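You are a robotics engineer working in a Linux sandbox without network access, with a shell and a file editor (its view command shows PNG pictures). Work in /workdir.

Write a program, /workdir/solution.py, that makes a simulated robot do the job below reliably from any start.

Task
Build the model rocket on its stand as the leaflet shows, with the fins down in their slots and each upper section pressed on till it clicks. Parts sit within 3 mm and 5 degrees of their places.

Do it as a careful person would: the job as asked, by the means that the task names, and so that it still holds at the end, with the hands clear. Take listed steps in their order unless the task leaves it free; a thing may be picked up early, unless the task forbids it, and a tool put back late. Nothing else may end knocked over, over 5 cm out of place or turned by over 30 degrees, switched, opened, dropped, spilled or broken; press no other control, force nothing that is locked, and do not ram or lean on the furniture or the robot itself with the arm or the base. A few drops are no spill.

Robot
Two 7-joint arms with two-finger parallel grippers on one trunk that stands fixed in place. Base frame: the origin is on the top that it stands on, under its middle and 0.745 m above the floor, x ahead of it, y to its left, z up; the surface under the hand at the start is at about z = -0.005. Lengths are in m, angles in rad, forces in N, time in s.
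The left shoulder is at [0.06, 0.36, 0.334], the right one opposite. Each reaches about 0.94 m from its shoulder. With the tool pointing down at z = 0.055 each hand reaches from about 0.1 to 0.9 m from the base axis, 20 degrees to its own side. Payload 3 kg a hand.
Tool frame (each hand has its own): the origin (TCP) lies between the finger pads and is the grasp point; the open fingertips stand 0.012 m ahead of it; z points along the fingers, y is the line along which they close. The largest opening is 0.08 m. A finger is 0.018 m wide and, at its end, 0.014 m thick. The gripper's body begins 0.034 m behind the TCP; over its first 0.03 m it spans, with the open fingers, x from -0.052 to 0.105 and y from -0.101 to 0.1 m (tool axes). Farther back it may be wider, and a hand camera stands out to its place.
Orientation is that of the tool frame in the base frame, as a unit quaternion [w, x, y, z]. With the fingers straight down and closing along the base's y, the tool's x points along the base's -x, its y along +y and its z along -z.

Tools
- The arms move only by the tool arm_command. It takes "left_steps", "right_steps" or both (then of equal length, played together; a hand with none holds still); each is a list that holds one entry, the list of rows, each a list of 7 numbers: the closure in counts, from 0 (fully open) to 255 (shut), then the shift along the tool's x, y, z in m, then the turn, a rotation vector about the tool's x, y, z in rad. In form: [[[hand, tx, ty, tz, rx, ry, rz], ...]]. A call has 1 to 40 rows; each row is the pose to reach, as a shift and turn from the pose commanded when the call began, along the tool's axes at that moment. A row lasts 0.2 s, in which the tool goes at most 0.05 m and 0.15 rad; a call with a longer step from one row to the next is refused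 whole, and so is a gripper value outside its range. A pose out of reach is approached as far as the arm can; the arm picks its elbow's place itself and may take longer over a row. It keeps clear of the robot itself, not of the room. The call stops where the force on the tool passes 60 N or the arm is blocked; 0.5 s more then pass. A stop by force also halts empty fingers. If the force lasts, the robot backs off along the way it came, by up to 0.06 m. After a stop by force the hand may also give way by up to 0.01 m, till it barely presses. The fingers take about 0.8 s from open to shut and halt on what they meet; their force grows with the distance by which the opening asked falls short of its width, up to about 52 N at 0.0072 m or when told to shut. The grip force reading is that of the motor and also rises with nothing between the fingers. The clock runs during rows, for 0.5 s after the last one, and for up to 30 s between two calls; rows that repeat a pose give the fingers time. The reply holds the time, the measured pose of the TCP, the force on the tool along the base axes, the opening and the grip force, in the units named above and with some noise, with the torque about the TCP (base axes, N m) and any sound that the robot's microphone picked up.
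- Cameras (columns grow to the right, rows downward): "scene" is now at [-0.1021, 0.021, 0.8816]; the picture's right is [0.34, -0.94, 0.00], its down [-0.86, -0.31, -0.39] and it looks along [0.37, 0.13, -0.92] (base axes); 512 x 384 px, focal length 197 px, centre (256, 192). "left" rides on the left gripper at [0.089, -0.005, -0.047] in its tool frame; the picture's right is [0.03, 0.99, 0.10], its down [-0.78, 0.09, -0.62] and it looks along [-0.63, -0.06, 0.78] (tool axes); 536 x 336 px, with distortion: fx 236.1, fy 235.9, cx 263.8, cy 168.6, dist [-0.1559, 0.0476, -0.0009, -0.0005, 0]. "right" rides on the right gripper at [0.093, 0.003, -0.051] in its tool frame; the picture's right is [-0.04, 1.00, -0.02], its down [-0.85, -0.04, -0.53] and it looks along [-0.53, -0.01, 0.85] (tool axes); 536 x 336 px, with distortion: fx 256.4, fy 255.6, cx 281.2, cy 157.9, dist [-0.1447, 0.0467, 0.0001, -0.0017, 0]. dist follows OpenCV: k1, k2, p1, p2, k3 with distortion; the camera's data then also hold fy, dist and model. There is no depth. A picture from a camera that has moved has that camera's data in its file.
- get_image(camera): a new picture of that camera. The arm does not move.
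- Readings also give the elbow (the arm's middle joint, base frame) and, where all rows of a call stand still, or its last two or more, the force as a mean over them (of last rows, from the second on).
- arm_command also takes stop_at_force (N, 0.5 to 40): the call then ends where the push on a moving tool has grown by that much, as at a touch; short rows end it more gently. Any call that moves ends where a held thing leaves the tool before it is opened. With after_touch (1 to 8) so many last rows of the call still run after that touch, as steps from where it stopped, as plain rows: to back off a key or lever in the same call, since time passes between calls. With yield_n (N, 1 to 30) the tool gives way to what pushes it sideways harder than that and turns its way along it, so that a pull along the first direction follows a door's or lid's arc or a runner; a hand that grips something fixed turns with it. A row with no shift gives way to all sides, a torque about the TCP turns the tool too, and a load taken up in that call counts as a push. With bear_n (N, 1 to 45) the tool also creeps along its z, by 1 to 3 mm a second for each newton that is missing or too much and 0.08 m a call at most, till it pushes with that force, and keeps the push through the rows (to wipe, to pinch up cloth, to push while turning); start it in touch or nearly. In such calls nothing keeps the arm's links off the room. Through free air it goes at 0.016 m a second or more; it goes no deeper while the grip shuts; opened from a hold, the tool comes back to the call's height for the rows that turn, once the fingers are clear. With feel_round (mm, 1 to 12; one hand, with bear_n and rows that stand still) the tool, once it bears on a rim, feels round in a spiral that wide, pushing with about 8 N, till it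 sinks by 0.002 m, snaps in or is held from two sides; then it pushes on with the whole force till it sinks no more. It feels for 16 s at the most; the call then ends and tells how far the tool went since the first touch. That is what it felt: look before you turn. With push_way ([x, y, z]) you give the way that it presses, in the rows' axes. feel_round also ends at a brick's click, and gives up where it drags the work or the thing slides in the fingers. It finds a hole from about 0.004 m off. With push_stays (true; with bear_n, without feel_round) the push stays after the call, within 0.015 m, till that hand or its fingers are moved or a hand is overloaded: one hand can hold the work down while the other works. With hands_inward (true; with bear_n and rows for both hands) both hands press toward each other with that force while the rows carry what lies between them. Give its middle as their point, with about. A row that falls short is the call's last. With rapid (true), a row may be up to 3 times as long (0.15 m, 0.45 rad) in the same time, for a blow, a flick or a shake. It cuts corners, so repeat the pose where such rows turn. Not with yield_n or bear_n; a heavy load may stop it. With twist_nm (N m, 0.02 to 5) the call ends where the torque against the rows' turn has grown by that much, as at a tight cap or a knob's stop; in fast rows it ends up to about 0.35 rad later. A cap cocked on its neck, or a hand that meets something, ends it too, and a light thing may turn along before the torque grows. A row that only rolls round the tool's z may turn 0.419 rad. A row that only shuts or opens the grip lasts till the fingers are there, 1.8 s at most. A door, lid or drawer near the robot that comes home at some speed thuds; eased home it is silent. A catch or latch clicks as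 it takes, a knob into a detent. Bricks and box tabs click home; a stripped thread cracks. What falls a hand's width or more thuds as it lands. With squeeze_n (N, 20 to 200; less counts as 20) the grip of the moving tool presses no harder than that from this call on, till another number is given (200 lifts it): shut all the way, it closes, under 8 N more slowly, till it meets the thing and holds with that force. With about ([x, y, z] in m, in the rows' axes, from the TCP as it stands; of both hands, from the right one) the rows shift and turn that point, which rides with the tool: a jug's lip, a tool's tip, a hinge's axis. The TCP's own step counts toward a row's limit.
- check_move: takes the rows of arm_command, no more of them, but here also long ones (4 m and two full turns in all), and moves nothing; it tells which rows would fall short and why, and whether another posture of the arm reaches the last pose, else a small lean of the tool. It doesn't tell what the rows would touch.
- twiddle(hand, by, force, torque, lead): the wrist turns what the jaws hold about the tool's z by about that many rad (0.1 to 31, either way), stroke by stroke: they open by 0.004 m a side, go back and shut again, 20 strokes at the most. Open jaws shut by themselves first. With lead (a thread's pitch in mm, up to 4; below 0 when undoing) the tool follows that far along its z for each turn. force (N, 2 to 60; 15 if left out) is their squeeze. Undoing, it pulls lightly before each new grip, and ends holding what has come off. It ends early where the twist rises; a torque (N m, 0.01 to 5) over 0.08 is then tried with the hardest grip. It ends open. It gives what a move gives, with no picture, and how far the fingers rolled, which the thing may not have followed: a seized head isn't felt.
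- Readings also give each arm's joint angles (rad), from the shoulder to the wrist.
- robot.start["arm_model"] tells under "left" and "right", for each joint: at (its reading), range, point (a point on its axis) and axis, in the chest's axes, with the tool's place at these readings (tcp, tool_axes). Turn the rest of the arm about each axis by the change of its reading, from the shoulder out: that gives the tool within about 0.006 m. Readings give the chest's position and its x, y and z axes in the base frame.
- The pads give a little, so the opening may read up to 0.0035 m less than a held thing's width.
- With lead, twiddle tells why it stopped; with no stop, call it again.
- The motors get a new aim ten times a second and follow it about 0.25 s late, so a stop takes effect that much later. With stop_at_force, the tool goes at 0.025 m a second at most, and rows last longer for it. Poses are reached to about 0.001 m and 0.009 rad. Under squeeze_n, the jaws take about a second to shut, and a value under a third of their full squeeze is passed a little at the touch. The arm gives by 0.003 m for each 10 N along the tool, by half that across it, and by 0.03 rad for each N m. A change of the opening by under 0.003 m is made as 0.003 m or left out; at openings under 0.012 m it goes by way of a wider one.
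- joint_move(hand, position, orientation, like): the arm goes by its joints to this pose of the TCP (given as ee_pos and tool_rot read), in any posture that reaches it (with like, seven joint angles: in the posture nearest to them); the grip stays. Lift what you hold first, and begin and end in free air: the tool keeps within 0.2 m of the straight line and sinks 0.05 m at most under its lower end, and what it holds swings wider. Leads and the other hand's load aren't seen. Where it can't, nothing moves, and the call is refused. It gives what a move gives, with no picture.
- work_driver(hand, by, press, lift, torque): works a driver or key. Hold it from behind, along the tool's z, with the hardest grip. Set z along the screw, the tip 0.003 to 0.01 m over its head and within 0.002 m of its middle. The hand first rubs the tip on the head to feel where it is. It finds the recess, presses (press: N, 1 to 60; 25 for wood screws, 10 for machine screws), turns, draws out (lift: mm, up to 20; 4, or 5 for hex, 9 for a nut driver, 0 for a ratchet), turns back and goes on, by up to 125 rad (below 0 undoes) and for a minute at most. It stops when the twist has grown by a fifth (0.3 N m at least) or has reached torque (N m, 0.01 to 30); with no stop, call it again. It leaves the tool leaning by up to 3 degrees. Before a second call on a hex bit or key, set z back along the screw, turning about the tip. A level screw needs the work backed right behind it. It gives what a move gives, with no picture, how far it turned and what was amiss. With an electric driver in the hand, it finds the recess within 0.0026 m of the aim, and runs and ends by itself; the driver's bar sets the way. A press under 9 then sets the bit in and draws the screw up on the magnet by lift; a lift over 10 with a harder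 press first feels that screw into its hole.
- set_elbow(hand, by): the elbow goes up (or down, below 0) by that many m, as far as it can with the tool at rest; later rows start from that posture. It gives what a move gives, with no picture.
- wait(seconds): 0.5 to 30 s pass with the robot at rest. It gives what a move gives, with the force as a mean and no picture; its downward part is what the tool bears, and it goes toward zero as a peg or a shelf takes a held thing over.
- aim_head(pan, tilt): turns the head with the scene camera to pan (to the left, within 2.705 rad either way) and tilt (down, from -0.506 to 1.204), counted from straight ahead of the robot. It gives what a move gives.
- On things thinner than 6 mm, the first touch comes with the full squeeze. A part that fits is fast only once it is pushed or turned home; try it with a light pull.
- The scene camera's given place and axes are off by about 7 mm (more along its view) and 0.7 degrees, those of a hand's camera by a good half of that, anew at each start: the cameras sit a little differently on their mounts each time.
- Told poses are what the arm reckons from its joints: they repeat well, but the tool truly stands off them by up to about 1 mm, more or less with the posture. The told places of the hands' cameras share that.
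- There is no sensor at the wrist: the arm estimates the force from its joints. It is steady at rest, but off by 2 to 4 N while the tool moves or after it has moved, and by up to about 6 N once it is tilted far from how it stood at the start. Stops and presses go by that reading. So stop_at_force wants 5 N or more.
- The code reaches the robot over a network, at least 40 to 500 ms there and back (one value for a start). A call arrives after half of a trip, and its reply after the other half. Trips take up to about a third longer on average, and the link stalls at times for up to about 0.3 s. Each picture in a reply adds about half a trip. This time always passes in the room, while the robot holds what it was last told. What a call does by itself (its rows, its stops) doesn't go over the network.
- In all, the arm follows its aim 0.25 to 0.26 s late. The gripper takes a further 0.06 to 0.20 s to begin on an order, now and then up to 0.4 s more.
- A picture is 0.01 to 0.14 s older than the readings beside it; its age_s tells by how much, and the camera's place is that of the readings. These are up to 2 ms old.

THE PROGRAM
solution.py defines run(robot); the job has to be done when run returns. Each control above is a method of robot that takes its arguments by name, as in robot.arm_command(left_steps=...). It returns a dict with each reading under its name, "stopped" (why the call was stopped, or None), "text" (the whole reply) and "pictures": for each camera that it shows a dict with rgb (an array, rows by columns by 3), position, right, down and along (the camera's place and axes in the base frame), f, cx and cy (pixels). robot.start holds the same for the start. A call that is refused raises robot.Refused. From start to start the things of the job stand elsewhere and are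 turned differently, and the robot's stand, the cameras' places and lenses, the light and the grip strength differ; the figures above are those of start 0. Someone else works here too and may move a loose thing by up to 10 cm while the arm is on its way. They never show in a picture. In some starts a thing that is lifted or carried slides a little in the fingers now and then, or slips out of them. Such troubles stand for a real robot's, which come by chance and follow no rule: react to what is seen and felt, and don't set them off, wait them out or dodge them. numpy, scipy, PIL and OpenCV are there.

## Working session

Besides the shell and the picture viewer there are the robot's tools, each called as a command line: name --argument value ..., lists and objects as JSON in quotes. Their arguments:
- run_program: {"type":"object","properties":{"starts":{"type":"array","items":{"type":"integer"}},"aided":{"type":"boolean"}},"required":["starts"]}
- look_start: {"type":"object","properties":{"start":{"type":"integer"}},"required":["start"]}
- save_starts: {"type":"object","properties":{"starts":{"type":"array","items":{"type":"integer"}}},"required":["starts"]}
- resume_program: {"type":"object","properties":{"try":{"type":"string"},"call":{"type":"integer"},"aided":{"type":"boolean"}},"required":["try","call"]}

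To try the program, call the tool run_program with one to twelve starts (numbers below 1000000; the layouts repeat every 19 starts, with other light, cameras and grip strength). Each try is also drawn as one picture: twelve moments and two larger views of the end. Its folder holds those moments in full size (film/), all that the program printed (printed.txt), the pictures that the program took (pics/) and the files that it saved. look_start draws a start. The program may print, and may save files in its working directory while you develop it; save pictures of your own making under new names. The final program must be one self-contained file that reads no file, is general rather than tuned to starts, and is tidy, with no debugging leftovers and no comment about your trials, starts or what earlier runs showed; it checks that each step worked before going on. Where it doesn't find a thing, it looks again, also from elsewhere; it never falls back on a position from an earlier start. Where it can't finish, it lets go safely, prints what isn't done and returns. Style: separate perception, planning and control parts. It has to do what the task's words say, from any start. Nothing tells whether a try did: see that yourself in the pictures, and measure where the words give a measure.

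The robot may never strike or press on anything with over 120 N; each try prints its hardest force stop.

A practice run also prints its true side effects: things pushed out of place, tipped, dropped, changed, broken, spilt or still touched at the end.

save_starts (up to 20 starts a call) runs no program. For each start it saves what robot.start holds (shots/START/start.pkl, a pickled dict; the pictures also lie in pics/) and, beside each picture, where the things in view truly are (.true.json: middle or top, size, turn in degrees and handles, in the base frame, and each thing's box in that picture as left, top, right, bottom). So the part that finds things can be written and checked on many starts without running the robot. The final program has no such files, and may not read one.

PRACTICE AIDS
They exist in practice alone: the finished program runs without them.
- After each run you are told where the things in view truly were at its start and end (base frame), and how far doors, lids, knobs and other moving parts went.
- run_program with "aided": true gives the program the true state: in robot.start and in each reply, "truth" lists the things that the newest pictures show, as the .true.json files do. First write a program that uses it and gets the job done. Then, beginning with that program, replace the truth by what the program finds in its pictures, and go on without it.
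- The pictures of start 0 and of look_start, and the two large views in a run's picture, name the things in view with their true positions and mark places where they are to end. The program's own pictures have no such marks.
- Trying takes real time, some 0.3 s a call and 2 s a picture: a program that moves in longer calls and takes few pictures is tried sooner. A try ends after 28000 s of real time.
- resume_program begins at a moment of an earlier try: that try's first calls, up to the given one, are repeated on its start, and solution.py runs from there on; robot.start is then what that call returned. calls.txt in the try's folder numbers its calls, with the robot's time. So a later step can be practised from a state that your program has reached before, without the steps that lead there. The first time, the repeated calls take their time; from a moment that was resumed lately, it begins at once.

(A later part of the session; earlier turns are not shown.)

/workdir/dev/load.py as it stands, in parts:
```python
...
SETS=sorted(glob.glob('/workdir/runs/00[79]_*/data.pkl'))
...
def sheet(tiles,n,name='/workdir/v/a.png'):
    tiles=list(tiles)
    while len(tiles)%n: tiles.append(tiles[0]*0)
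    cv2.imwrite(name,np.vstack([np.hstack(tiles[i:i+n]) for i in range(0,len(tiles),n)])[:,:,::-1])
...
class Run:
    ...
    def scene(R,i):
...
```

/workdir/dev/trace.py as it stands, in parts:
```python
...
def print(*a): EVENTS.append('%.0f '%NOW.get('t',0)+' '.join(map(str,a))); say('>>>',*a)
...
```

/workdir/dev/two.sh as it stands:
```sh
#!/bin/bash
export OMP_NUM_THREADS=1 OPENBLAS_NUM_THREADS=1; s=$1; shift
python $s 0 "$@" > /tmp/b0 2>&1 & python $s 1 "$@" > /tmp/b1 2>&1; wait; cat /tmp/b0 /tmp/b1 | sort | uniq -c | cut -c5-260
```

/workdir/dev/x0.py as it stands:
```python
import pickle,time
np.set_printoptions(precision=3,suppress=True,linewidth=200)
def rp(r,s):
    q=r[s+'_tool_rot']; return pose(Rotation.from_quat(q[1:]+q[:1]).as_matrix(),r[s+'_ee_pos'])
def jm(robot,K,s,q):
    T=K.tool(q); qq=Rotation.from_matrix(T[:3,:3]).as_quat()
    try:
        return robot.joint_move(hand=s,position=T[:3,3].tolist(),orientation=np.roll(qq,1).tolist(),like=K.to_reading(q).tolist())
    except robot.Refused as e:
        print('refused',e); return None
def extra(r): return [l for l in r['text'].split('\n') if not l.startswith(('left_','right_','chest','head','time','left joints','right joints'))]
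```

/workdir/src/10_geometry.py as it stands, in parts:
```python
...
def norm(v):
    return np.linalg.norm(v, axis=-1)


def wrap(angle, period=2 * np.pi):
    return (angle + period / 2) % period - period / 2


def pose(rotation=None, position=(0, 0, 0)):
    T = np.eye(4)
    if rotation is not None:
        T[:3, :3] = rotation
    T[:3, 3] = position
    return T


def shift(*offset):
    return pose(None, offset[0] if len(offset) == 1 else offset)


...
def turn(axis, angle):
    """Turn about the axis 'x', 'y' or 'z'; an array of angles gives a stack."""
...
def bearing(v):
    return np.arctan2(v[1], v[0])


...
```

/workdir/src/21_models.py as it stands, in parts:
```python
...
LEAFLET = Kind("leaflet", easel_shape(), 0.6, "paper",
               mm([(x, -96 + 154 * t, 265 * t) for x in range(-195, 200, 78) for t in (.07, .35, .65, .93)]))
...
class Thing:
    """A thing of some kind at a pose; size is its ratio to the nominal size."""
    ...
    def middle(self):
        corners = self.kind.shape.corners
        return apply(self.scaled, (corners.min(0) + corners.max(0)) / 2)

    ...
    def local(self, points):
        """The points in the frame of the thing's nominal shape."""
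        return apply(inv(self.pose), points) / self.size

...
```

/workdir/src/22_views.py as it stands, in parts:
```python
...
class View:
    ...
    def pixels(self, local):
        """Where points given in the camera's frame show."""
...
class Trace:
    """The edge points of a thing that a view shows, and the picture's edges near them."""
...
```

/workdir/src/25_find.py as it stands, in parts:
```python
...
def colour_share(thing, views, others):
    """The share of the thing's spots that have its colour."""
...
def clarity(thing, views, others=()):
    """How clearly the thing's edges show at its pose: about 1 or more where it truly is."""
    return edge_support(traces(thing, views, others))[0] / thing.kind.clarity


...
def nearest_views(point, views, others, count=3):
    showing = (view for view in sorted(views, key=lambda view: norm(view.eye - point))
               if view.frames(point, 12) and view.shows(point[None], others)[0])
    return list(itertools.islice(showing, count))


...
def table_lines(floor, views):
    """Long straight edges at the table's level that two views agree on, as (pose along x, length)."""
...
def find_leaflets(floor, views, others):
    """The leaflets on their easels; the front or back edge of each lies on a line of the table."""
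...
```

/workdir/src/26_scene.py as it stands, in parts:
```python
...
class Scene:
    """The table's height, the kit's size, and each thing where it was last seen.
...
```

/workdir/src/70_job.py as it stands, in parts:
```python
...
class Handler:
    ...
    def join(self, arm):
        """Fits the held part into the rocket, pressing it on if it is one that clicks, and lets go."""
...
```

View /workdir/runs/021_start31/film.png

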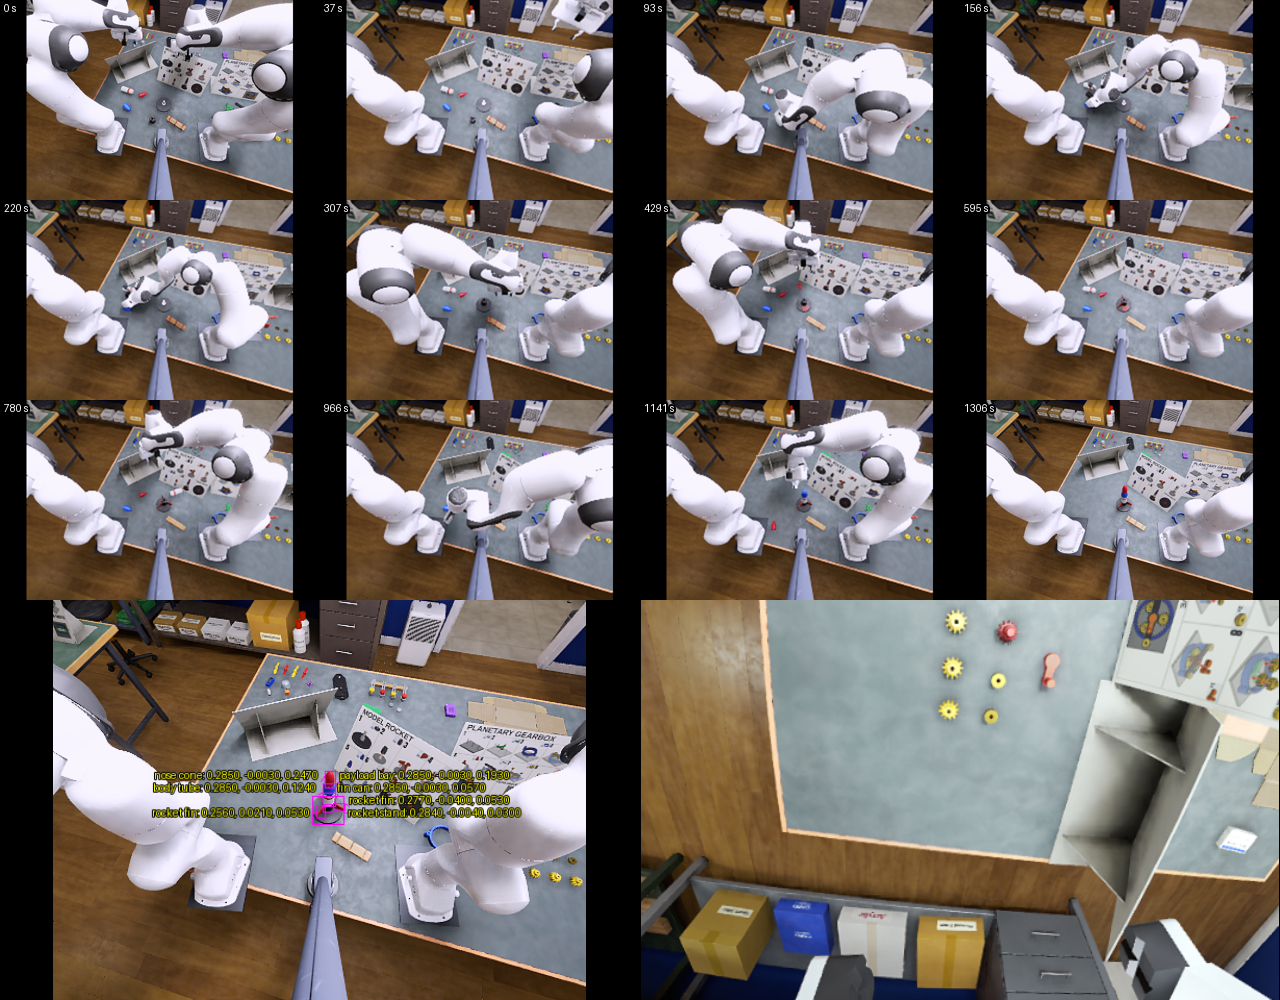

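```bash
cd /workdir && cat src/25_find.py; cat > /tmp/a.py <<'E'
exec(open('/workdir/dev/load.py').read())
for r in ('021_start31','021_start29'):
  R=Run(r); S=R.scene(1)
  for l in S.leaflets: print(l.middle.round(3),np.degrees(bearing(l.pose[:3,0])).round(),l.size)
  seen=[]
  for v in R.d['views']:
    for t in v['truth'] or []:
        if t['name']=='leaflet' and (t['centre'],t['yaw']) not in seen: seen.append((t['centre'],t['yaw'])); print('  ',round(v['t']),t['centre'],t['yaw'],t['size'])
E
python /tmp/a.py
```

```text
# ======================================================================================
# PERCEPTION: finding things on the table
# ======================================================================================

WORK_AREA = np.array([[-0.08, -0.9], [0.75, 0.9]])


def around(point, reach):
    return point[:2] + np.array([[-reach], [reach]])


def inside(area, points):
    return ((points[..., :2] > area[0]) & (points[..., :2] < area[1])).all(-1)


def level_grid(area, level, step):
    """Points that cover the area on a level; x grows along the rows."""
    x, y = (np.arange(low, high, step) for low, high in np.transpose(area))
    return np.stack(np.meshgrid(x, y, [level]), -1)[:, :, 0]


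def colour_votes(colour, points, views, others):
    """For each point, in how many views it has that colour and in how many it shows."""
    votes, looks = np.zeros((2, len(points)))
    for view in views:
        shown = view.shows(points, others)
        votes += pick(view.colours[colour], view.project(points)) * shown
        looks += shown
    return votes, looks


def colour_share(thing, views, others):
    """The share of the thing's spots that have its colour."""
    kind, sums = thing.kind, np.zeros(2)
    if kind.colour is None:
        return 1.0
    for view in views:
        facing = turn("z", bearing(thing.local(view.eye)) * isinstance(kind.shape, Turned))
        sums += np.sum(colour_votes(kind.colour, apply(thing.scaled @ facing, kind.spots), [view], others), 1)
    return sums[0] / max(sums[1], 1)


def clarity(thing, views, others=()):
    """How clearly the thing's edges show at its pose: about 1 or more where it truly is."""
    return edge_support(traces(thing, views, others))[0] / thing.kind.clarity


def likeness(thing, views, others=()):
    """Its clarity, less where little of it shows or it lacks its colour. Black may look grey in the glare."""
    shown = sum(len(trace.points) for trace in traces(thing, views, others))
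    coloured = (0.6 if thing.kind.colour == "black" else 0.3) + 1.2 * colour_share(thing, views, others)
    return clarity(thing, views, others) * min(1, shown / 200) * min(1, coloured)


def nearest_views(point, views, others, count=3):
    showing = (view for view in sorted(views, key=lambda view: norm(view.eye - point))
               if view.frames(point, 12) and view.shows(point[None], others)[0])
    return list(itertools.islice(showing, count))


def thin_out(points, merit, distance):
    """The best points that keep that distance from each other, best first."""
    kept = []
    for i in np.argsort(-merit):
        if not kept or norm(points[kept] - points[i]).min() > distance:
            kept.append(i)
    return points[kept]


def colour_patches(kind, level, views, others, area):
    """Points on a level where the views agree on a lone patch of the kind's colour and girth."""
    points, halo = [np.zeros((0, 3))], Turned.ring(0.05, 0, np.arange(16) * np.pi / 8)[0]
    for view in views:
        mask = view.colours[kind.colour]
        radius = cv2.distanceTransform(mask.astype(np.uint8), cv2.DIST_L2, 5)
        rows, columns = np.nonzero((radius > 0) & (radius == cv2.dilate(radius, np.ones((9, 9)))))
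        if len(rows):
            peaks = view.on_level(np.c_[columns, rows], level)
            girth = radius[rows, columns] * norm(peaks - view.eye) / view.focal[0] / MM
            peaks = peaks[(girth > kind.girth[0]) & (girth < kind.girth[1]) & inside(area, peaks)]
            lone = pick(np.maximum(mask, view.colours["any"]), view.project(peaks[:, None] + halo)).mean(1) < 0.5
            points.append(peaks[lone & view.shows(peaks, others)])
    points = np.vstack(points)
    votes, looks = colour_votes(kind.colour, points, views, others)
    agreed = votes > 0.4 * looks
    merit = votes / (looks + 1) - 0.3 * norm(points[:, :2] - np.mean(area, 0))
    return thin_out(points[agreed], merit[agreed], 0.022)


def ring_centres(radius, level, views, area):
    """Points on a level round which the views show a ring of about that radius, the clearest first."""
    step = 0.002
    grid = level_grid(area, level, step)
    framed = [view.frames(grid)[..., None] for view in views]
    grain = sum(grain_of(pick(view.tones, view.project(grid))) * seen for view, seen in zip(views, framed))
    grain = grain / (sum(framed) + 1)
    y, x = np.mgrid[-36:37, -36:37] * step
    doubled, merit = 2 * np.arctan2(y, x), 0
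    for scale in (0.95, 1.0, 1.05):
        ring = np.exp(-((np.hypot(x, y) - radius * scale) / step) ** 2)
        merit = np.maximum(merit, cv2.filter2D(grain[..., 0], -1, ring * np.cos(doubled) / ring.sum())
                           + cv2.filter2D(grain[..., 1], -1, ring * np.sin(doubled) / ring.sum()))
    peaks = (merit > 0.04) & (merit == cv2.dilate(merit, np.ones((15, 15))))
    return thin_out(grid[peaks], merit[peaks], 0.03)


def at_rest(kind, rest, size):
    return Thing(kind, resized(rest, size), size)


def spun(thing, views, others):
    """The thing as it is; the fin can, turned about its axis so that its slots are where the views show them."""
    turns = turn("z", np.arange(20 if thing.kind is CAN else 1) * THIRD / 20)
    return slide([thing.at(T) for T in thing.pose @ turns], views, np.zeros((1, 3)), others)


def examine(model, anchor, place, views, others, doubt):
    """Likely poses of a resting thing whose anchor point lies near the place, with their likeness."""
    guesses = [model.at(shift(place) @ T @ shift(-anchor) @ model.pose)
               for T in turn("z", np.arange(1 if model.stands_round else 30) * 0.21)]
    near = nearest_views(place, views, others, 5)
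    for first in range(0, len(guesses), 10):
        thing = slide(guesses[first:first + 10], near[:2], lattice([0.012, 0.012, 0], 0.003), others)
        if clarity(thing, near[:2], others) > 0.3:
            sized = [Thing(thing.kind, thing.pose, thing.size + change) for change in {-doubt[1], 0, doubt[1]}]
            thing = spun(slide(sized, near[:3], lattice([0.012, 0.012, 1.5 * doubt[0]], 0.0015), others), near, others)
            thing = fit(thing, near, [0.004, 0.004, doubt[0], 0, 0, 0.15, doubt[1]], others)
            yield likeness(thing, near, others), thing


def find(kind, size, floor, views, others, area=WORK_AREA, doubt=(0.001, 0.0)):
    """The thing of that kind that rests on the table within the area, or None.

    doubt tells how far the table's height and the thing's size may be off."""
    best, best_merit = None, 0.72
    for rest in kind.rests:
        model = at_rest(kind, rest, size)
        if kind.colour is None:
            radius, height = STAND.shape.side[1] * size
            anchor, places = UP * height, ring_centres(radius, floor + height, views, area)
        else:
            spot = kind.spots[0] * ([rest[2, 0], 0, 1] if isinstance(kind.shape, Turned) else 1)
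            anchor = apply(model.scaled, spot)
            places = colour_patches(kind, floor + anchor[2], views, others, area)
        for rank, place in enumerate(places[:50]):
            if rank >= 5 and best_merit > 0.85:
                break
            for merit, thing in examine(model, anchor, place, views, others, doubt):
                if merit > best_merit:
                    best, best_merit = thing, merit
        if best_merit > 0.85:
            area = around(best.middle, best.reach)
    return best


def colour_heaps(kind, floor, views, others, area):
    """Points over the table where all views show much of the kind's colour that no known thing accounts for."""
    points = (level_grid(area, floor, 0.005).reshape(-1, 1, 3) + np.outer(np.arange(1, 13) * 0.005, UP)).reshape(-1, 3)
    amounts = []
    for view in views:
        mask = view.colours[kind.colour].copy()
        for member in (member for thing in others for member in thing.members):
            if member.kind.colour == kind.colour and view.frames(member.middle, -40):
                mask[outline_mask(member, view)] *= 0.2
        amounts.append(pick(cv2.GaussianBlur(mask, (0, 0), 7), view.project(points)) * view.frames(points))
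    amount = np.mean(np.sqrt(amounts), 0) ** 2
    best = np.argsort(-amount)[:min(2000, np.sum(amount > 0.12))]
    best = best[sum(view.shows(points[best], others) for view in views) > 1]
    return thin_out(points[best], amount[best] - 0.5 * norm(points[best, :2] - area.mean(0)), 0.025)


def tumbled(kind, size, place, views, others):
    """Likely poses of a part that lies any way up with the middle of its coloured patch near the place."""
    heights = np.linspace(-1, 1, 300)
    turns = turn("z", np.arange(300) * 2.4) @ turn("y", np.arccos(heights))
    model = Thing(kind, shift(-kind.spots[0] * size * (1 if kind is FIN else UP)), size)
    if kind is FIN:
        turns = (turns[:, None] @ turn("z", np.arange(30) * 0.21)).reshape(-1, 4, 4)
        outline = place + 0.85 * model.corners[8:] @ np.swapaxes(turns[:, :3, :3], 1, 2)
        promise = np.max([sum(pick(view.colours[kind.colour], view.project(outline + offset)).sum(1) for view in views)
                          for offset in lattice([0.005] * 3, 0.005)], 0)
    else:
        promise = -np.minimum(abs(heights), 20 * (1 - abs(heights)))
    offsets = lattice([0.014] * 3, 0.0035) * (0.5 if kind is FIN else 1)
    guesses = [slide([model.at(shift(place) @ T @ model.pose)], views, offsets, others)
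               for T in turns[np.argsort(-promise)[:180]]]
    for guess in sorted(guesses, key=lambda guess: -likeness(guess, views, others))[:8]:
        for _ in range(2):
            guess = fit(spun(guess, views, others), views, [0.004] * 3 + [0.15] * 3 + [0], others)
        yield guess


def find_fallen(kind, size, floor, views, others, area):
    """A part within the area, where it may also lie on another thing or lean against it; or None."""
    def merit(part):
        free = np.any([view.shows(part.corners + UP * 0.004, others) for view in views], 0).mean() > 0.8
        return free * (part.corners[:, 2].min() > floor - 0.004) * likeness(part, views, others)

    best = find(kind, size, floor, views, others, area)
    best_merit = max(0.78, merit(best) + 0.06 if best else 0)
    heaps = colour_heaps(kind, floor, views, others, area)[:5]
    for rank, place in enumerate(sorted(heaps, key=lambda heap: not best or norm(heap - best.middle) > best.reach)):
        if rank == 0 or best_merit < 0.95:
            for part in tumbled(kind, size, place, views, others):
                if merit(part) > best_merit:
                    best, best_merit = part, merit(part)
    return best if best_merit > 0.78 else None


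def slot_in_holder(holder, slot, size, flipped=False):
    """The pose of a fin that stands in the middle of that slot (-1, 0 or 1) of the holder."""
    across = turn("z", -np.pi / 2 if flipped else np.pi / 2)
    return holder.place(50 * slot, 0, 8) @ across @ shift(-26.5 * MM * size, 0, 0)


def fin_in_holder(holder, size, views, others):
    """A fin that stands in a slot of the holder and is none of the other things, or None."""
    for slot in (-1, 0, 1):
        guesses = [Thing(FIN, slot_in_holder(holder, slot, size, flipped), size) for flipped in (False, True)]
        near = nearest_views(guesses[0].middle, views, others, 5)
        if near and all(norm(t.middle - guesses[0].middle) > 0.025 for t in others if t.kind is FIN):
            offsets = lattice([0.002, 0.014, 0], 0.001) @ holder.pose[:3, :3].T
            fin = fit(slide(guesses, near, offsets, others), near, [.002, .002, .001, 0, 0, .02, 0], others)
            if likeness(fin, near, others) > 0.65:
                return fin
    return None


def table_lines(floor, views):
    """Long straight edges at the table's level that two views agree on, as (pose along x, length)."""
    finder, found = cv2.createLineSegmentDetector(cv2.LSD_REFINE_NONE), []
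    step, origin = 0.003, np.array([0.1, -1.1, floor])
    grid = level_grid([origin[:2], (1.06, 1.09)], floor, step)
    for number, view in enumerate(views):
        plan = pick(view.tones[..., 0].copy(), view.project(grid))
        lines = finder.detect(plan.astype(np.uint8))[0]
        for ends in [] if lines is None else lines.reshape(-1, 2, 2):
            a, b = origin + step * np.c_[ends, [0, 0]]
            if norm(b - a) > 0.14 and view.frames((a + b) / 2):
                found.append((number, a, b))
    kept = []
    for number, a, b in sorted(found, key=lambda line: -norm(line[2] - line[1])):
        T = frame(UP, b - a, (a + b) / 2)
        mates = {n for n, *ends in found if (abs(apply(inv(T), ends)) < [0.4, 0.012, 1]).all()}
        if len(mates) > 1 and not any((abs(apply(inv(K), [a, b])) < [length / 2 + 0.1, 0.008, 1]).all()
                                      for K, length in kept):
            kept.append((T, norm(b - a)))
    return kept


def find_leaflets(floor, views, others):
    """The leaflets on their easels; the front or back edge of each lies on a line of the table."""
    found = []
    for line, length in table_lines(floor, views):
        offsets = lattice([abs(length / 2 - 0.21) + 0.1, 0, 0], 0.006) @ line[:3, :3].T
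        for yaw, edge in itertools.product((0, np.pi), (0.096, -0.096)):
            guesses = [Thing(LEAFLET, line @ turn("z", yaw) @ shift(0, edge * size, 0), size)
                       for size in np.arange(0.91, 1.1, 0.03)]
            if colour_share(guesses[3], views, others) > 0.2:
                near = nearest_views(guesses[3].middle, views, (), 5) or views
                leaflet = fit(slide(guesses, near, offsets), near, [.01, .01, .002, 0, 0, .03, .03],
                              reaches=(8, 5, 3))
                found.append((likeness(leaflet, near), leaflet))
    kept = []
    for merit, leaflet in sorted(found, key=lambda pair: -pair[0]):
        apart = all(norm(leaflet.middle - known.middle) > 0.25 for known in kept)
        if apart and merit > 0.63 and leaflet.middle[0] > 0.2:
            kept.append(leaflet)
    return kept


def find_clutter(floor, views, others):
    """Low boxes round all else that lies on the table and is coloured or black."""
    step, boxes = 0.006, []
    rows = level_grid(WORK_AREA, floor + 0.008, step)
    grid = rows.reshape(-1, 3)
    marks = sum(pick(np.maximum(view.colours["any"], view.colours["black"]), view.project(grid))
                * view.frames(grid) for view in views)
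    taken = marks > 0.7 * np.maximum(sum(view.frames(grid) for view in views), 2)
    taken[taken] = colour_votes("any", grid[taken], views, others)[1] > 1
    for thing in others:
        taken &= norm((grid - thing.middle)[:, :2]) > min(thing.reach, 0.14) + 0.005
    mask = taken.reshape(rows.shape[:2]).astype(np.uint8)
    for outline in cv2.findContours(mask, cv2.RETR_LIST, cv2.CHAIN_APPROX_SIMPLE)[0]:
        middle, sides, angle = cv2.minAreaRect(outline)
        if 1 < max(sides) < 0.16 / step:
            a, b = (np.array(sides) + 1) * step / 2
            kind = Kind("clutter", Blocks([box((-a, a), (-b, b), (0, 0.03))], 1.0, []))
            boxes.append(Thing(kind, shift(*(WORK_AREA[0] + np.array(middle) * step), floor)
                               @ turn("z", np.radians(angle))))
    return boxes


[ 0.53  -0.148  0.122] -112.0 0.9466886416288571
[ 0.475 -0.598  0.12 ] -99.0 0.9484204997354484
   5 [0.53, -0.149, 0.119] -112.0 [0.398, 0.182, 0.251]
   5 [0.643, 0.284, 0.119] 121.0 [0.398, 0.182, 0.251]
   34 [0.475, -0.599, 0.119] -99.0 [0.398, 0.182, 0.251]
   211 [0.639, 0.203, 0.119] 125.0 [0.398, 0.182, 0.251]
   211 [0.52, -0.167, 0.119] -114.0 [0.398, 0.182, 0.251]
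   831 [0.427, -0.23, 0.119] -125.0 [0.398, 0.182, 0.251]
   831 [0.575, 0.136, 0.119] 120.0 [0.398, 0.182, 0.251]
   889 [0.433, -0.236, 0.119] -127.0 [0.398, 0.182, 0.251]
   907 [0.577, 0.137, 0.119] 120.0 [0.398, 0.182, 0.251]
   943 [0.61, 0.168, 0.119] 110.0 [0.398, 0.182, 0.251]
   1118 [0.653, 0.187, 0.119] 111.0 [0.398, 0.182, 0.251]
[ 0.628 -0.451  0.118] -92.0 0.9232699308618606
[ 0.5   -0.038  0.12 ] -85.0 0.9251767251809145
   3 [0.628, -0.452, 0.117] -92.0 [0.389, 0.178, 0.245]
   3 [0.501, -0.038, 0.117] -85.0 [0.389, 0.178, 0.245]
   22 [0.444, 0.424, 0.117] 95.0 [0.389, 0.178, 0.245]
   1050 [0.413, 0.567, 0.117] 72.0 [0.389, 0.178, 0.245]
```

```bash
cd /workdir && grep -n -i -B1 -A12 "leaflet" src/21_models.py | cut -c1-170 | head -60; sed -n '/^def colour_masks/,/^class/p;/def colours/,/^$/p' src/22_views.py | head -60; cat > dev/tl.py <<'E'
# leaflet detection against the truth
exec(open('/workdir/dev/load.py').read())
def cases():
    for f in SETS: yield f.split('/')[-2]
    for f in sorted(glob.glob('/workdir/runs/0[1-9]*/log.pkl')):
        if f.split('/')[-2]>'018' and '019_start24' not in f: yield f.split('/')[-2]
E
sed -n 4,29p dev/tb.py | cut -c1-250
```

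```text
52-def easel_shape():
53:    """A leaflet: a board that leans back over its base plate, the front edge on -y."""
54-    board = [(-210, -96, 2), (210, -96, 2), (210, 57, 265), (-210, 57, 265)]
55-    plate = [(210, -96, 2), (210, 96, 2), (-210, 96, 2), (-210, -96, 2)]
56-    prisms = [prism(mm([(-96, 2), (-92, 0), (60, 263), (57, 265)]), 0, -0.21, 0.21),
57-              prism(mm([(-92, 0), (94, 0), (22, 195)]), 0, -0.15, 0.15),
58-              box((-0.21, 0.21), (-0.096, 0.096), (0, 0.002))]
59-    return Blocks(prisms, 12 * MM, mm(loop_lines(board) + loop_lines(plate)[:3]))
60-
61-
62-@dataclasses.dataclass(eq=False)
63-class Kind:
64-    """A kind of thing.
65-
--
105-              mm([(25, 0, 16)] + [(x, y, 16) for x in (-63, -25, 25, 63) for y in (-9, 9)]), (7, 28))
106:LEAFLET = Kind("leaflet", easel_shape(), 0.6, "paper",
107-               mm([(x, -96 + 154 * t, 265 * t) for x in range(-195, 200, 78) for t in (.07, .35, .65, .93)]))
108-
109-
110-@dataclasses.dataclass
111-class Joint:
112-    """A part slides down onto its base by depth, till its origin is at seat; both are in mm."""
113-
114-    base: Kind
115-    seat: tuple
116-    depth: float
117-    clicks: bool = False
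118-
    def colours(self):
        """A mask for each colour name, judged against the grey of the table."""
        top = self.smooth.max(2)
        plain = (self.smooth.min(2) > 0.7 * top) & (top > 60) & (top < 240)
        grey = np.median(self.smooth[plain][::7], 0) if plain.any() else np.float32(128)
        hue, purity, light = cv2.split(cv2.cvtColor(self.smooth / grey, cv2.COLOR_RGB2HSV))
        masks = {"red": ((hue < 22) | (hue > 338)) & (purity > 0.28) & (light > 0.2),
                 "wood": (hue > 22) & (hue < 90) & (purity > 0.13) & (light > 0.4),
                 "blue": (hue > 195) & (hue < 245) & (purity > 0.22) & (light > 0.2),
                 "black": light < 0.5,
                 "paper": (purity < 0.2) & (light > 1.1),
                 "any": (purity > 0.35) & (light > 0.4)}
        return {name: mask.astype(np.float32) for name, mask in masks.items()}

def cases():
    for f in SETS:
        def g(f=f):
            st,V,T,cal=dataset(f,('raised','survey')); return V,[(t.kind,t.middle) for t in T],cal['z']
        yield f.split('/')[-2],g
    for name in sorted(os.listdir('/workdir/runs')):
        if name[:3]>='018' and os.path.exists(f'/workdir/runs/{name}/log.pkl'):
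            def g(name=name):
                R=Run(name); V=R.views(0); L=[t for v in V for t in v.truth or [] if t['name'] in TN]
                if not L:
                    S=R.scene([i for i,e in enumerate(R.log) if e['what']=='gauge'][0]); return V,[(t.kind,t.middle) for t in S.things.values()],S.floor
                return V,[(TN[t['name']],np.array(t['centre'])) for t in L],[t['foot_top_z'][0] for t in L if t['name']=='rocket stand'][0]
            yield name,g
_ex=examine; SEEN=[]
def examine(*a):
    for m,t in _ex(*a): SEEN.append((m,t)); yield m,t
if __name__=='__main__':
  C=list(cases())
  C=C[int(sys.argv[1])::2] if len(sys.argv[1])==1 else [c for c in C if c[0] in sys.argv[1:]]
  for name,g in C:
    V,T,z=g(); SEEN.clear(); t=time.time(); S=Scene([(.06,.36,0),(.06,-.36,0)]); S.leaflets=find_leaflets(S.floor,V,S.robot); S.survey(V,KIT)
    def ok(t): return any(k is t.kind and norm(c-t.middle)<.015 for k,c in T)
    out=[]
    for k in (HOLDER,STAND,TUBE,CONE,BAY,CAN):
        out.append('%s %.2f/%.2f'%(k.name[-4:],max([m for m,t in SEEN if t.kind is k and ok(t)]+[0]),max([m for m,t in SEEN if t.kind is k and not ok(t) and not any(kk is k and norm(c-t.middle)<.06 for kk,c in T)]+[0])))
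    print('%-12s %2.0fs dz %4.1f'%(name,time.time()-t,(S.floor-z)*1000),' '.join(out),'MISS' *(len(S.things)<9),[n for n in KIT if n not in S.things or not ok(S.things[n])],flush=True)
```

```bash
cd /workdir && sed -n '/^def dataset/,/return/p' dev/load.py | cut -c1-250; cat > dev/tl.py <<'E'
# leaflet detection against the truth
_n=__name__; __name__='x'; exec(open('/workdir/dev/tb.py').read()); __name__=_n
def leaf_truth(name):
    if name[:3]<'018': L=[t for e in pickle.load(open(f'/workdir/runs/{name}/data.pkl','rb'))[:12] for t in e['truth']]
    else: L=[t for v in Run(name).d['views'][:12] for t in v['truth'] or []]
    return list({tuple(t['centre']):t for t in L if t['name']=='leaflet'}.values())
_lk=likeness; CAND=[]
def likeness(t,*a):
    m=_lk(t,*a); CAND.append((m,t)); return m
if __name__=='__main__':
  C=list(cases()); C=C[int(sys.argv[1])::2] if len(sys.argv[1])==1 else [c for c in C if c[0] in sys.argv[1:]]
  for name,g in C:
    V,T,z=g(); CAND.clear(); t0=time.time(); S=Scene([(.06,.36,0),(.06,-.36,0)]); F=find_leaflets(S.floor,V,S.robot); L=leaf_truth(name)
    def hit(l,t): return norm((l.middle-t['centre'])[:2])<.015 and abs(wrap(bearing(l.pose[:3,0])-np.radians(t['yaw'])))<.1
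    print('%-12s %2.0fs z %5.1f'%(name,time.time()-t0,z*1000),' '.join('%s%4d %.2f%s'%(np.round(t['centre'][:2],2).tolist(),t['yaw'],max([m for m,l in CAND if hit(l,t)]+[0]),'' if any(hit(l,t) for l in F) else ' MISS') for t in L),'false %.2f'%max([m for m,l in CAND if all(norm((l.middle-t['centre'])[:2])>.2 for t in L) and l.middle[0]>.2]+[0]),flush=True)
E
time dev/two.sh dev/tl.py
```

```text
def dataset(f,tags=None,own=False):
    st=int(f.split('start')[1].split('/')[0]); d=pickle.load(open(f,'rb')); cal=pickle.load(open('/workdir/dev/cal.pkl','rb'))[st]; V=[]
    for e in d:
        if e['side']=='scene': v=View(e['pic'])
        else: v=View(e['pic'],rp(e['read'],e['side']),0.08); v.place(v.told@from_step(cal['cam'][e['side']]))
        v.tag=e['tag']; v.truth=e['truth']
        if tags is None or e['tag'] in tags: V.append(v)
    K=dict(stand=STAND,can=CAN,fin=FIN,tube=TUBE,bay=BAY,cone=CONE,holder=HOLDER)
    return st,V,[Thing(K[k],T@np.diag([1/norm(T[:3,0])]*3+[1]),norm(T[:3,0])) for k,T in cal['objs']],cal
  1 007_start0    5s z  -4.9 [0.57, 0.41]  85 1.41 [0.56, -0.01] -94 1.39 [0.48, -0.48] -95 1.36 false 1.20
  1 007_start1    4s z  -8.5 [0.55, -0.06] -99 1.48 [0.45, -0.49]  77 1.37 [0.65, 0.38]-101 1.43 false 0.34
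  1 007_start6    4s z  -3.5 [0.32, 0.38] 121 1.20 [0.54, -0.0] -59 1.38 false 1.20
  1 009_start10   3s z  -5.2 [0.63, -0.45] -92 1.25 [0.5, -0.04] -85 1.24 [0.44, 0.42]  95 1.27 false 0.59
  1 009_start11   5s z  -7.3 [0.55, -0.21] -88 1.41 [0.56, 0.24] 103 1.45 [0.56, -0.64] -88 1.21 false 0.63
  1 009_start13   4s z  -2.7 [0.56, -0.09] -85 1.43 [0.54, 0.34]  95 1.35 [0.62, -0.53] -85 1.26 false 0.77
  1 009_start14   6s z  -3.1 [0.55, 0.0] -73 1.32 [0.5, 0.44] 136 0.75 false 1.32
  1 009_start16   4s z  -9.5 [0.63, -0.04] -79 1.46 [0.48, 0.36]  96 1.39 false 1.47
  1 009_start17   2s z  -2.0 [0.42, -0.66]-103 1.36 [0.5, -0.24]-106 1.35 [0.6, 0.19]  72 1.39 false 0.07
  1 009_start2    5s z  -1.8 [0.6, 0.26]  49 1.42 [0.62, -0.17] -93 1.25 [0.61, -0.61]-109 0.54 MISS false 0.26
  1 009_start3    4s z  -9.9 [0.56, -0.17]-117 1.29 [0.43, -0.59]-114 1.21 false 1.33
  1 009_start5    5s z  -9.9 [0.61, -0.1] -77 1.37 [0.49, 0.32] 109 1.33 false 1.29
  1 009_start8    2s z  -0.2 [0.6, -0.04] -80 1.22 [0.51, 0.39] 151 1.17 false 0.28
  1 018_start1    3s z  -9.0 [0.55, -0.06] -99 1.48 [0.65, 0.38]-101 1.43 [0.45, -0.49]  77 1.38 [0.74, 0.8]  80 0.24 MISS false 0.33
  1 018_start11   5s z  -8.0 [0.56, -0.64] -88 1.21 [0.55, -0.21] -88 1.42 [0.56, 0.24] 103 1.42 false 0.62
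  1 018_start13   5s z  -3.0 [0.62, -0.53] -85 1.25 [0.56, -0.09] -85 1.40 [0.54, 0.34]  95 1.35 false 0.37
  1 018_start6    3s z  -4.0 [0.54, -0.0] -59 1.34 [0.77, -0.39] -64 1.20 [0.32, 0.38] 121 1.19 false 0.31
  1 019_start21   7s z  -2.0 [0.62, -0.17] -93 1.43 [0.61, -0.61]-109 1.00 [0.6, 0.26]  49 1.49 false 0.35
  1 019_start22   3s z  -9.0 [0.43, -0.59]-114 1.09 [0.56, -0.17]-117 1.16 [0.64, 0.26]  68 1.27 false 0.56
  1 019_start23   4s z  -7.0 [0.67, -0.47] -82 1.18 [0.61, -0.03] -82 1.24 [0.54, 0.41]  99 0.75 false 0.46
  1 019_start24   4s z -10.0 [0.67, -0.54] -78 1.28 [0.61, -0.1] -77 1.19 [0.49, 0.32] 109 1.36 false 0.27
  1 020_start24   3s z -10.0 [0.67, -0.54] -78 1.33 [0.61, -0.1] -77 1.31 [0.49, 0.32] 109 1.33 false 0.27
  1 020_start25   3s z  -4.0 [0.54, -0.0] -59 1.36 [0.77, -0.39] -64 1.20 [0.32, 0.38] 121 1.19 false 0.24
  1 020_start26   3s z  -6.0 [0.6, -0.04] -96 1.39 [0.57, -0.48] -82 1.38 [0.55, 0.41] 101 1.42 false 0.21
  1 020_start27   4s z  -1.0 [0.68, -0.48] -80 0.92 [0.6, -0.04] -80 1.08 [0.51, 0.39] 151 0.00 MISS false 0.26
  1 021_start28   4s z  -8.0 [0.61, 0.02] -67 1.42 [0.66, -0.42] -74 1.38 [0.47, 0.42]  67 1.48 false 0.26
  1 021_start29   4s z  -5.0 [0.63, -0.45] -92 0.98 [0.5, -0.04] -85 0.77 [0.44, 0.42]  95 0.00 MISS false 0.22
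  1 021_start31   3s z  -6.0 [0.53, -0.15]-112 1.27 [0.64, 0.28] 121 0.00 MISS [0.48, -0.6] -99 1.23 false 0.14
  1 021_start33   4s z  -4.0 [0.69, -0.42] -89 0.87 [0.55, 0.0] -73 1.28 [0.5, 0.44] 136 1.28 false 0.33
real	1m2.173s
user	1m57.829s
sys	0m0.862s
```

```bash
cd /workdir && cat > /tmp/a.py <<'E'
__name__='x'; exec(open('/workdir/dev/tl.py').read())
tiles=[]
for name,g in cases():
    if name not in ('021_start29','021_start31','020_start27','009_start2','019_start23','009_start14'): continue
    V,T,z=g(); lines=table_lines(-.005,V); print(name,len(lines))
    for t in leaf_truth(name):
        s=t['size'][0]/.42; th=Thing(LEAFLET,shift(*t['centre'][:2],z)@turn('z',np.radians(t['yaw'])),s); near=nearest_views(th.middle,V,(),5)
        loc=[(th.local(L[:3,3])[:2].round(3).tolist(),round(l,2)) for L,l in lines if abs(L[:3,0]@th.pose[:3,0])>.99 and (abs(th.local(L[:3,3]))<[.3,.13,1]).all()]
        print('  ',t['centre'][:2],t['yaw'],'share %.2f clar %.2f n %d'%(colour_share(th,V,[]),clarity(th,near),len(near)),loc)
        if name[:3]>'019' and t['centre'][1]>.2:
            for v in near[:3]: im=v.rgb.copy(); [cv2.circle(im,tuple(map(int,p)),1,(0,255,0)) for p in Trace(v,th).pixels[::2]]; tiles.append(cv2.resize(im,(450,282)))
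sheet(tiles,3)
E
python /tmp/a.py
```

```text
009_start14 30
   [0.545, 0.0] -73.0 share 0.79 clar 1.25 n 5 [([-0.032, 0.102], np.float64(0.41)), ([0.002, -0.094], np.float64(0.39))]
   [0.502, 0.442] 136.0 share 0.23 clar 1.26 n 4 [([0.113, -0.095], np.float64(0.49)), ([-0.001, 0.096], np.float64(0.39)), ([0.025, 0.106], np.float64(0.3)), ([0.053, -0.102], np.float64(0.28)), ([0.039, -0.061], np.float64(0.15)), ([0.005, -0.063], np.float64(0.14))]
009_start2 19
   [0.604, 0.263] 49.0 share 0.70 clar 1.33 n 5 [([0.143, 0.114], np.float64(0.68)), ([0.011, -0.093], np.float64(0.4)), ([0.002, 0.097], np.float64(0.39)), ([-0.105, -0.107], np.float64(0.23))]
   [0.623, -0.173] -93.0 share 0.72 clar 1.18 n 5 [([-0.004, -0.095], np.float64(0.4)), ([0.084, -0.104], np.float64(0.2))]
   [0.606, -0.613] -109.0 share 0.69 clar 1.22 n 2 [([-0.032, -0.094], np.float64(0.28))]
019_start23 23
   [0.668, -0.468] -82.0 share 0.75 clar 1.06 n 3 [([0.001, -0.096], np.float64(0.42))]
   [0.609, -0.032] -82.0 share 0.78 clar 1.18 n 5 [([-0.0, -0.098], np.float64(0.43)), ([0.001, -0.107], np.float64(0.25))]
   [0.544, 0.406] 99.0 share 0.26 clar 1.15 n 5 [([0.128, -0.004], np.float64(0.59)), ([0.003, 0.096], np.float64(0.42)), ([0.008, -0.097], np.float64(0.39)), ([0.108, -0.089], np.float64(0.26))]
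020_start27 21
   [0.677, -0.478] -80.0 share 0.76 clar 0.90 n 3 [([-0.029, -0.094], np.float64(1.28)), ([0.114, -0.1], np.float64(0.98)), ([0.009, -0.103], np.float64(0.26))]
   [0.6, -0.044] -80.0 share 0.76 clar 1.01 n 5 [([-0.029, -0.103], np.float64(0.27))]
   [0.514, 0.388] 151.0 share 0.01 clar 1.19 n 4 [([0.178, -0.104], np.float64(0.69)), ([-0.001, 0.097], np.float64(0.44)), ([0.02, -0.117], np.float64(0.34)), ([-0.008, -0.066], np.float64(0.24)), ([-0.013, -0.057], np.float64(0.22))]
021_start29 18
   [0.628, -0.452] -92.0 share 0.51 clar 1.04 n 4 [([-0.048, -0.094], np.float64(0.24))]
   [0.501, -0.038] -85.0 share 0.47 clar 0.95 n 5 [([-0.071, 0.104], np.float64(0.64)), ([-0.062, 0.094], np.float64(0.32)), ([-0.034, 0.086], np.float64(0.17))]
   [0.444, 0.424] 95.0 share 0.18 clar 1.13 n 4 [([0.019, 0.098], np.float64(0.34))]
021_start31 20
   [0.53, -0.149] -112.0 share 0.72 clar 1.23 n 5 [([-0.087, 0.122], np.float64(0.52)), ([-0.002, -0.093], np.float64(0.4)), ([-0.113, -0.104], np.float64(0.18))]
   [0.643, 0.284] 121.0 share 0.06 clar 1.09 n 4 [([0.0, 0.098], np.float64(0.39)), ([0.008, -0.06], np.float64(0.17))]
   [0.475, -0.599] -99.0 share 0.71 clar 1.14 n 2 [([-0.0, -0.096], np.float64(0.4))]
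```

View /workdir/v/a.png

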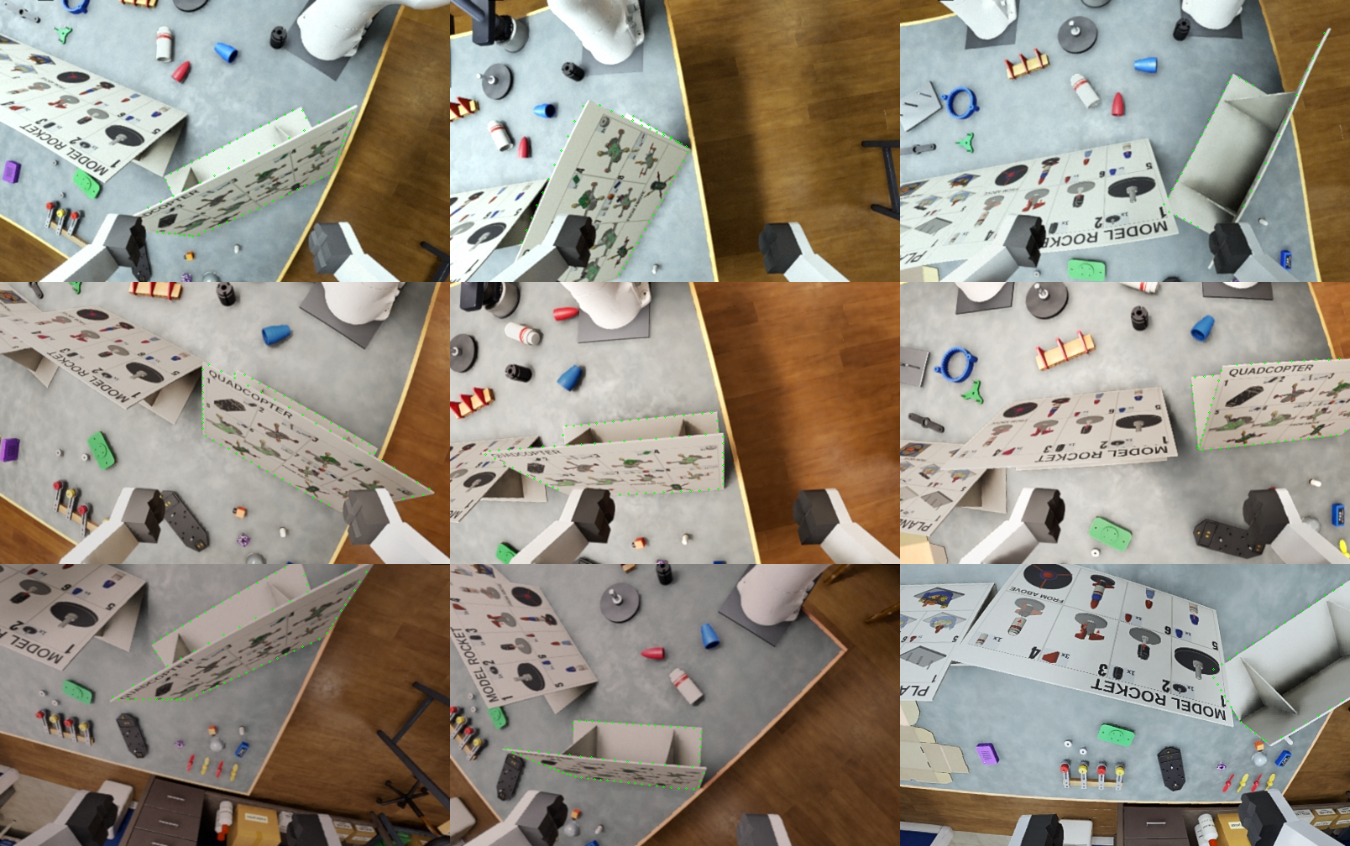

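```bash
cd /workdir && sed -n '/^def pick/,/^class View/p' src/22_views.py; sed -n '/def tones/,/def colours/p' src/22_views.py; sed -n '/^class Trace/,/^def fit/p' src/2[24]_*.py
```

```text
def pick(image, pixels):
    """The image's values at (column, row) positions of any array shape."""
    flat = pixels.reshape(-1, 2).astype(np.float32)
    grid = np.zeros((len(flat) // 512 + 1, 512, 2), np.float32)
    grid.reshape(-1, 2)[:len(flat)] = flat
    values = cv2.remap(image, grid, None, cv2.INTER_LINEAR, borderMode=cv2.BORDER_REPLICATE)
    return values.reshape((-1,) + image.shape[2:])[:len(flat)].reshape(pixels.shape[:-1] + image.shape[2:])


def grain_of(tones):
    """Each pixel's edge direction as a vector of the doubled angle, up to 1 long."""
    gx, gy = (cv2.Sobel(tones, cv2.CV_32F, i, 1 - i) / 8 for i in (1, 0))
    xx, yy, xy = (gx * gx).sum(2), (gy * gy).sum(2), (gx * gy).sum(2)
    field = np.dstack([xx - yy, 2 * xy]) / (xx + yy + 16)[..., None]
    return np.pad(cv2.GaussianBlur(field, (0, 0), 0.7)[1:-1, 1:-1], ((1, 1), (1, 1), (0, 0)))


class View:
class Trace:
    """The edge points of a thing that a view shows, and the picture's edges near them."""

    def __init__(self, view, thing, others=(), most=1000):
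        self.view, shape, T = view, thing.kind.shape, thing.scaled
        eye = thing.local(view.eye)
        points, ways, shown = shape.edges(eye)
        shown &= np.arange(len(points)) % (len(points) // most + 1) == 0
        shown &= abs(np.sum(ways * unit(eye - points), 1)) < np.resize([0.995, 0.95, 0.97, 0.9], len(points))
        shown[shown] = view.shows(apply(T, points[shown]), others)
        shown[shown] = ~shape.hides(points[shown], eye, -0.15 * MM)
        self.points = points[shown]
        self.local = apply(view.to_camera @ T, self.points)
        self.pixels = view.pixels(self.local)
        way = unit(view.project(apply(T, self.points + 1e-4 * ways[shown])) - self.pixels)
        self.normals = way[:, ::-1] * [1, -1]
        self.stress = np.ones(len(way))   # how much each point counts toward the support

    def support(self, offsets):
        """How well the picture's edges run along the points, for each shift in the base frame."""
        nx, ny = self.normals.T
        local = self.local + (offsets @ self.view.pose[:3, :3])[:, None]
        grain = pick(self.view.grain, self.view.pixels(local.astype(np.float32)))
        wanted = np.c_[nx * nx - ny * ny, 2 * nx * ny] * self.stress[:, None]
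        return grain.reshape(len(offsets), -1) @ wanted.ravel() / max(self.stress.sum(), 1)

    def match(self, reach):
        """Takes the best edge within that many pixels across each point."""
        steps = np.arange(-reach - 1, reach + 1.01, 0.5)
        sideways = self.normals[:, None, None, ::-1] * [1, -1] * np.array([-1.2, 0, 1.2])[:, None]
        grid = self.pixels[:, None, None] + self.normals[:, None, None] * steps[:, None, None] + sideways
        profile = pick(self.view.tones, grid).mean(2)
        slope = norm(profile[:, 2:] - profile[:, :-2])
        left, middle, right = slope[:, :-2], slope[:, 1:-1], slope[:, 2:]
        merit = ((middle >= left) & (middle > right)) * middle / (middle + 12)
        best = (merit * np.exp(-(steps[2:-2] / reach) ** 2)).argmax(1)
        rows = np.arange(len(best))
        a, b, c = left[rows, best], middle[rows, best], right[rows, best]
        offset = steps[2:-2][best] + np.clip(0.25 * (c - a) / np.maximum(2 * b - a - c, 1e-6), -.25, .25)
        self.found = self.pixels + self.normals * offset[:, None]
        self.weights = np.clip((b - 2) / 6, 0, 1) * (merit[rows, best] > 0)
        return self

    def misses(self, to_camera):
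        """Distances in pixels from the matched edges, for a pose in the camera's frame."""
        return np.sum((self.view.pixels(apply(to_camera, self.points)) - self.found) * self.normals, 1)


def robust_solve(misses, weights, x, width, noise=1.0, rounds=4):
    """Minimises the misses, with little regard for those beyond width, plus |x| squared."""
    base, start = misses(x), x
    J = np.stack([(misses(x + step) - base) / 1e-3 for step in np.eye(len(x)) * 1e-3], 1)
    for _ in range(rounds):
        miss = base + J @ (x - start)
        w = weights / (1 + (miss / width) ** 2) ** 2 / noise ** 2
        H = J.T @ (J * w[:, None]) + np.eye(len(x))
        x = x - np.linalg.solve(H, J.T @ (w * miss) + x)
    return x


# ======================================================================================
# PERCEPTION: fitting a thing to pictures
# ======================================================================================

def traces(thing, views, others=(), most=1000):
    """The thing's traces in those views that show enough of it past the other things."""
    found = [Trace(view, thing, others, most) for view in views]
    return [trace for trace in found if len(trace.points) >= 15]


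def edge_support(found, offsets=np.zeros((1, 3))):
    """How well the traces lie on edges, from 0 to 1, for each shift of the thing."""
    if not found:
        return np.zeros(len(offsets))
    return np.average([trace.support(offsets) for trace in found], 0, [len(t.points) for t in found])


def slide(guesses, views, offsets, others=(), toll=0.03):
    """The guess, shifted by one of the offsets, whose edges the views bear out best.

    The longest shift is taken only where it gains more support than the toll."""
    best, best_merit = guesses[0], -np.inf
    for guess in guesses:
        merit = edge_support(traces(guess, views, others, 200), offsets)
        merit = merit - toll * norm(offsets) / max(norm(offsets).max(), MM)
        if merit.max() > best_merit:
            best, best_merit = guess.at(shift(offsets[merit.argmax()]) @ guess.pose), merit.max()
    return best


def fit(thing, views, spread, others=(), about=None, expected=None, reaches=(4, 3, 2, 2)):
```

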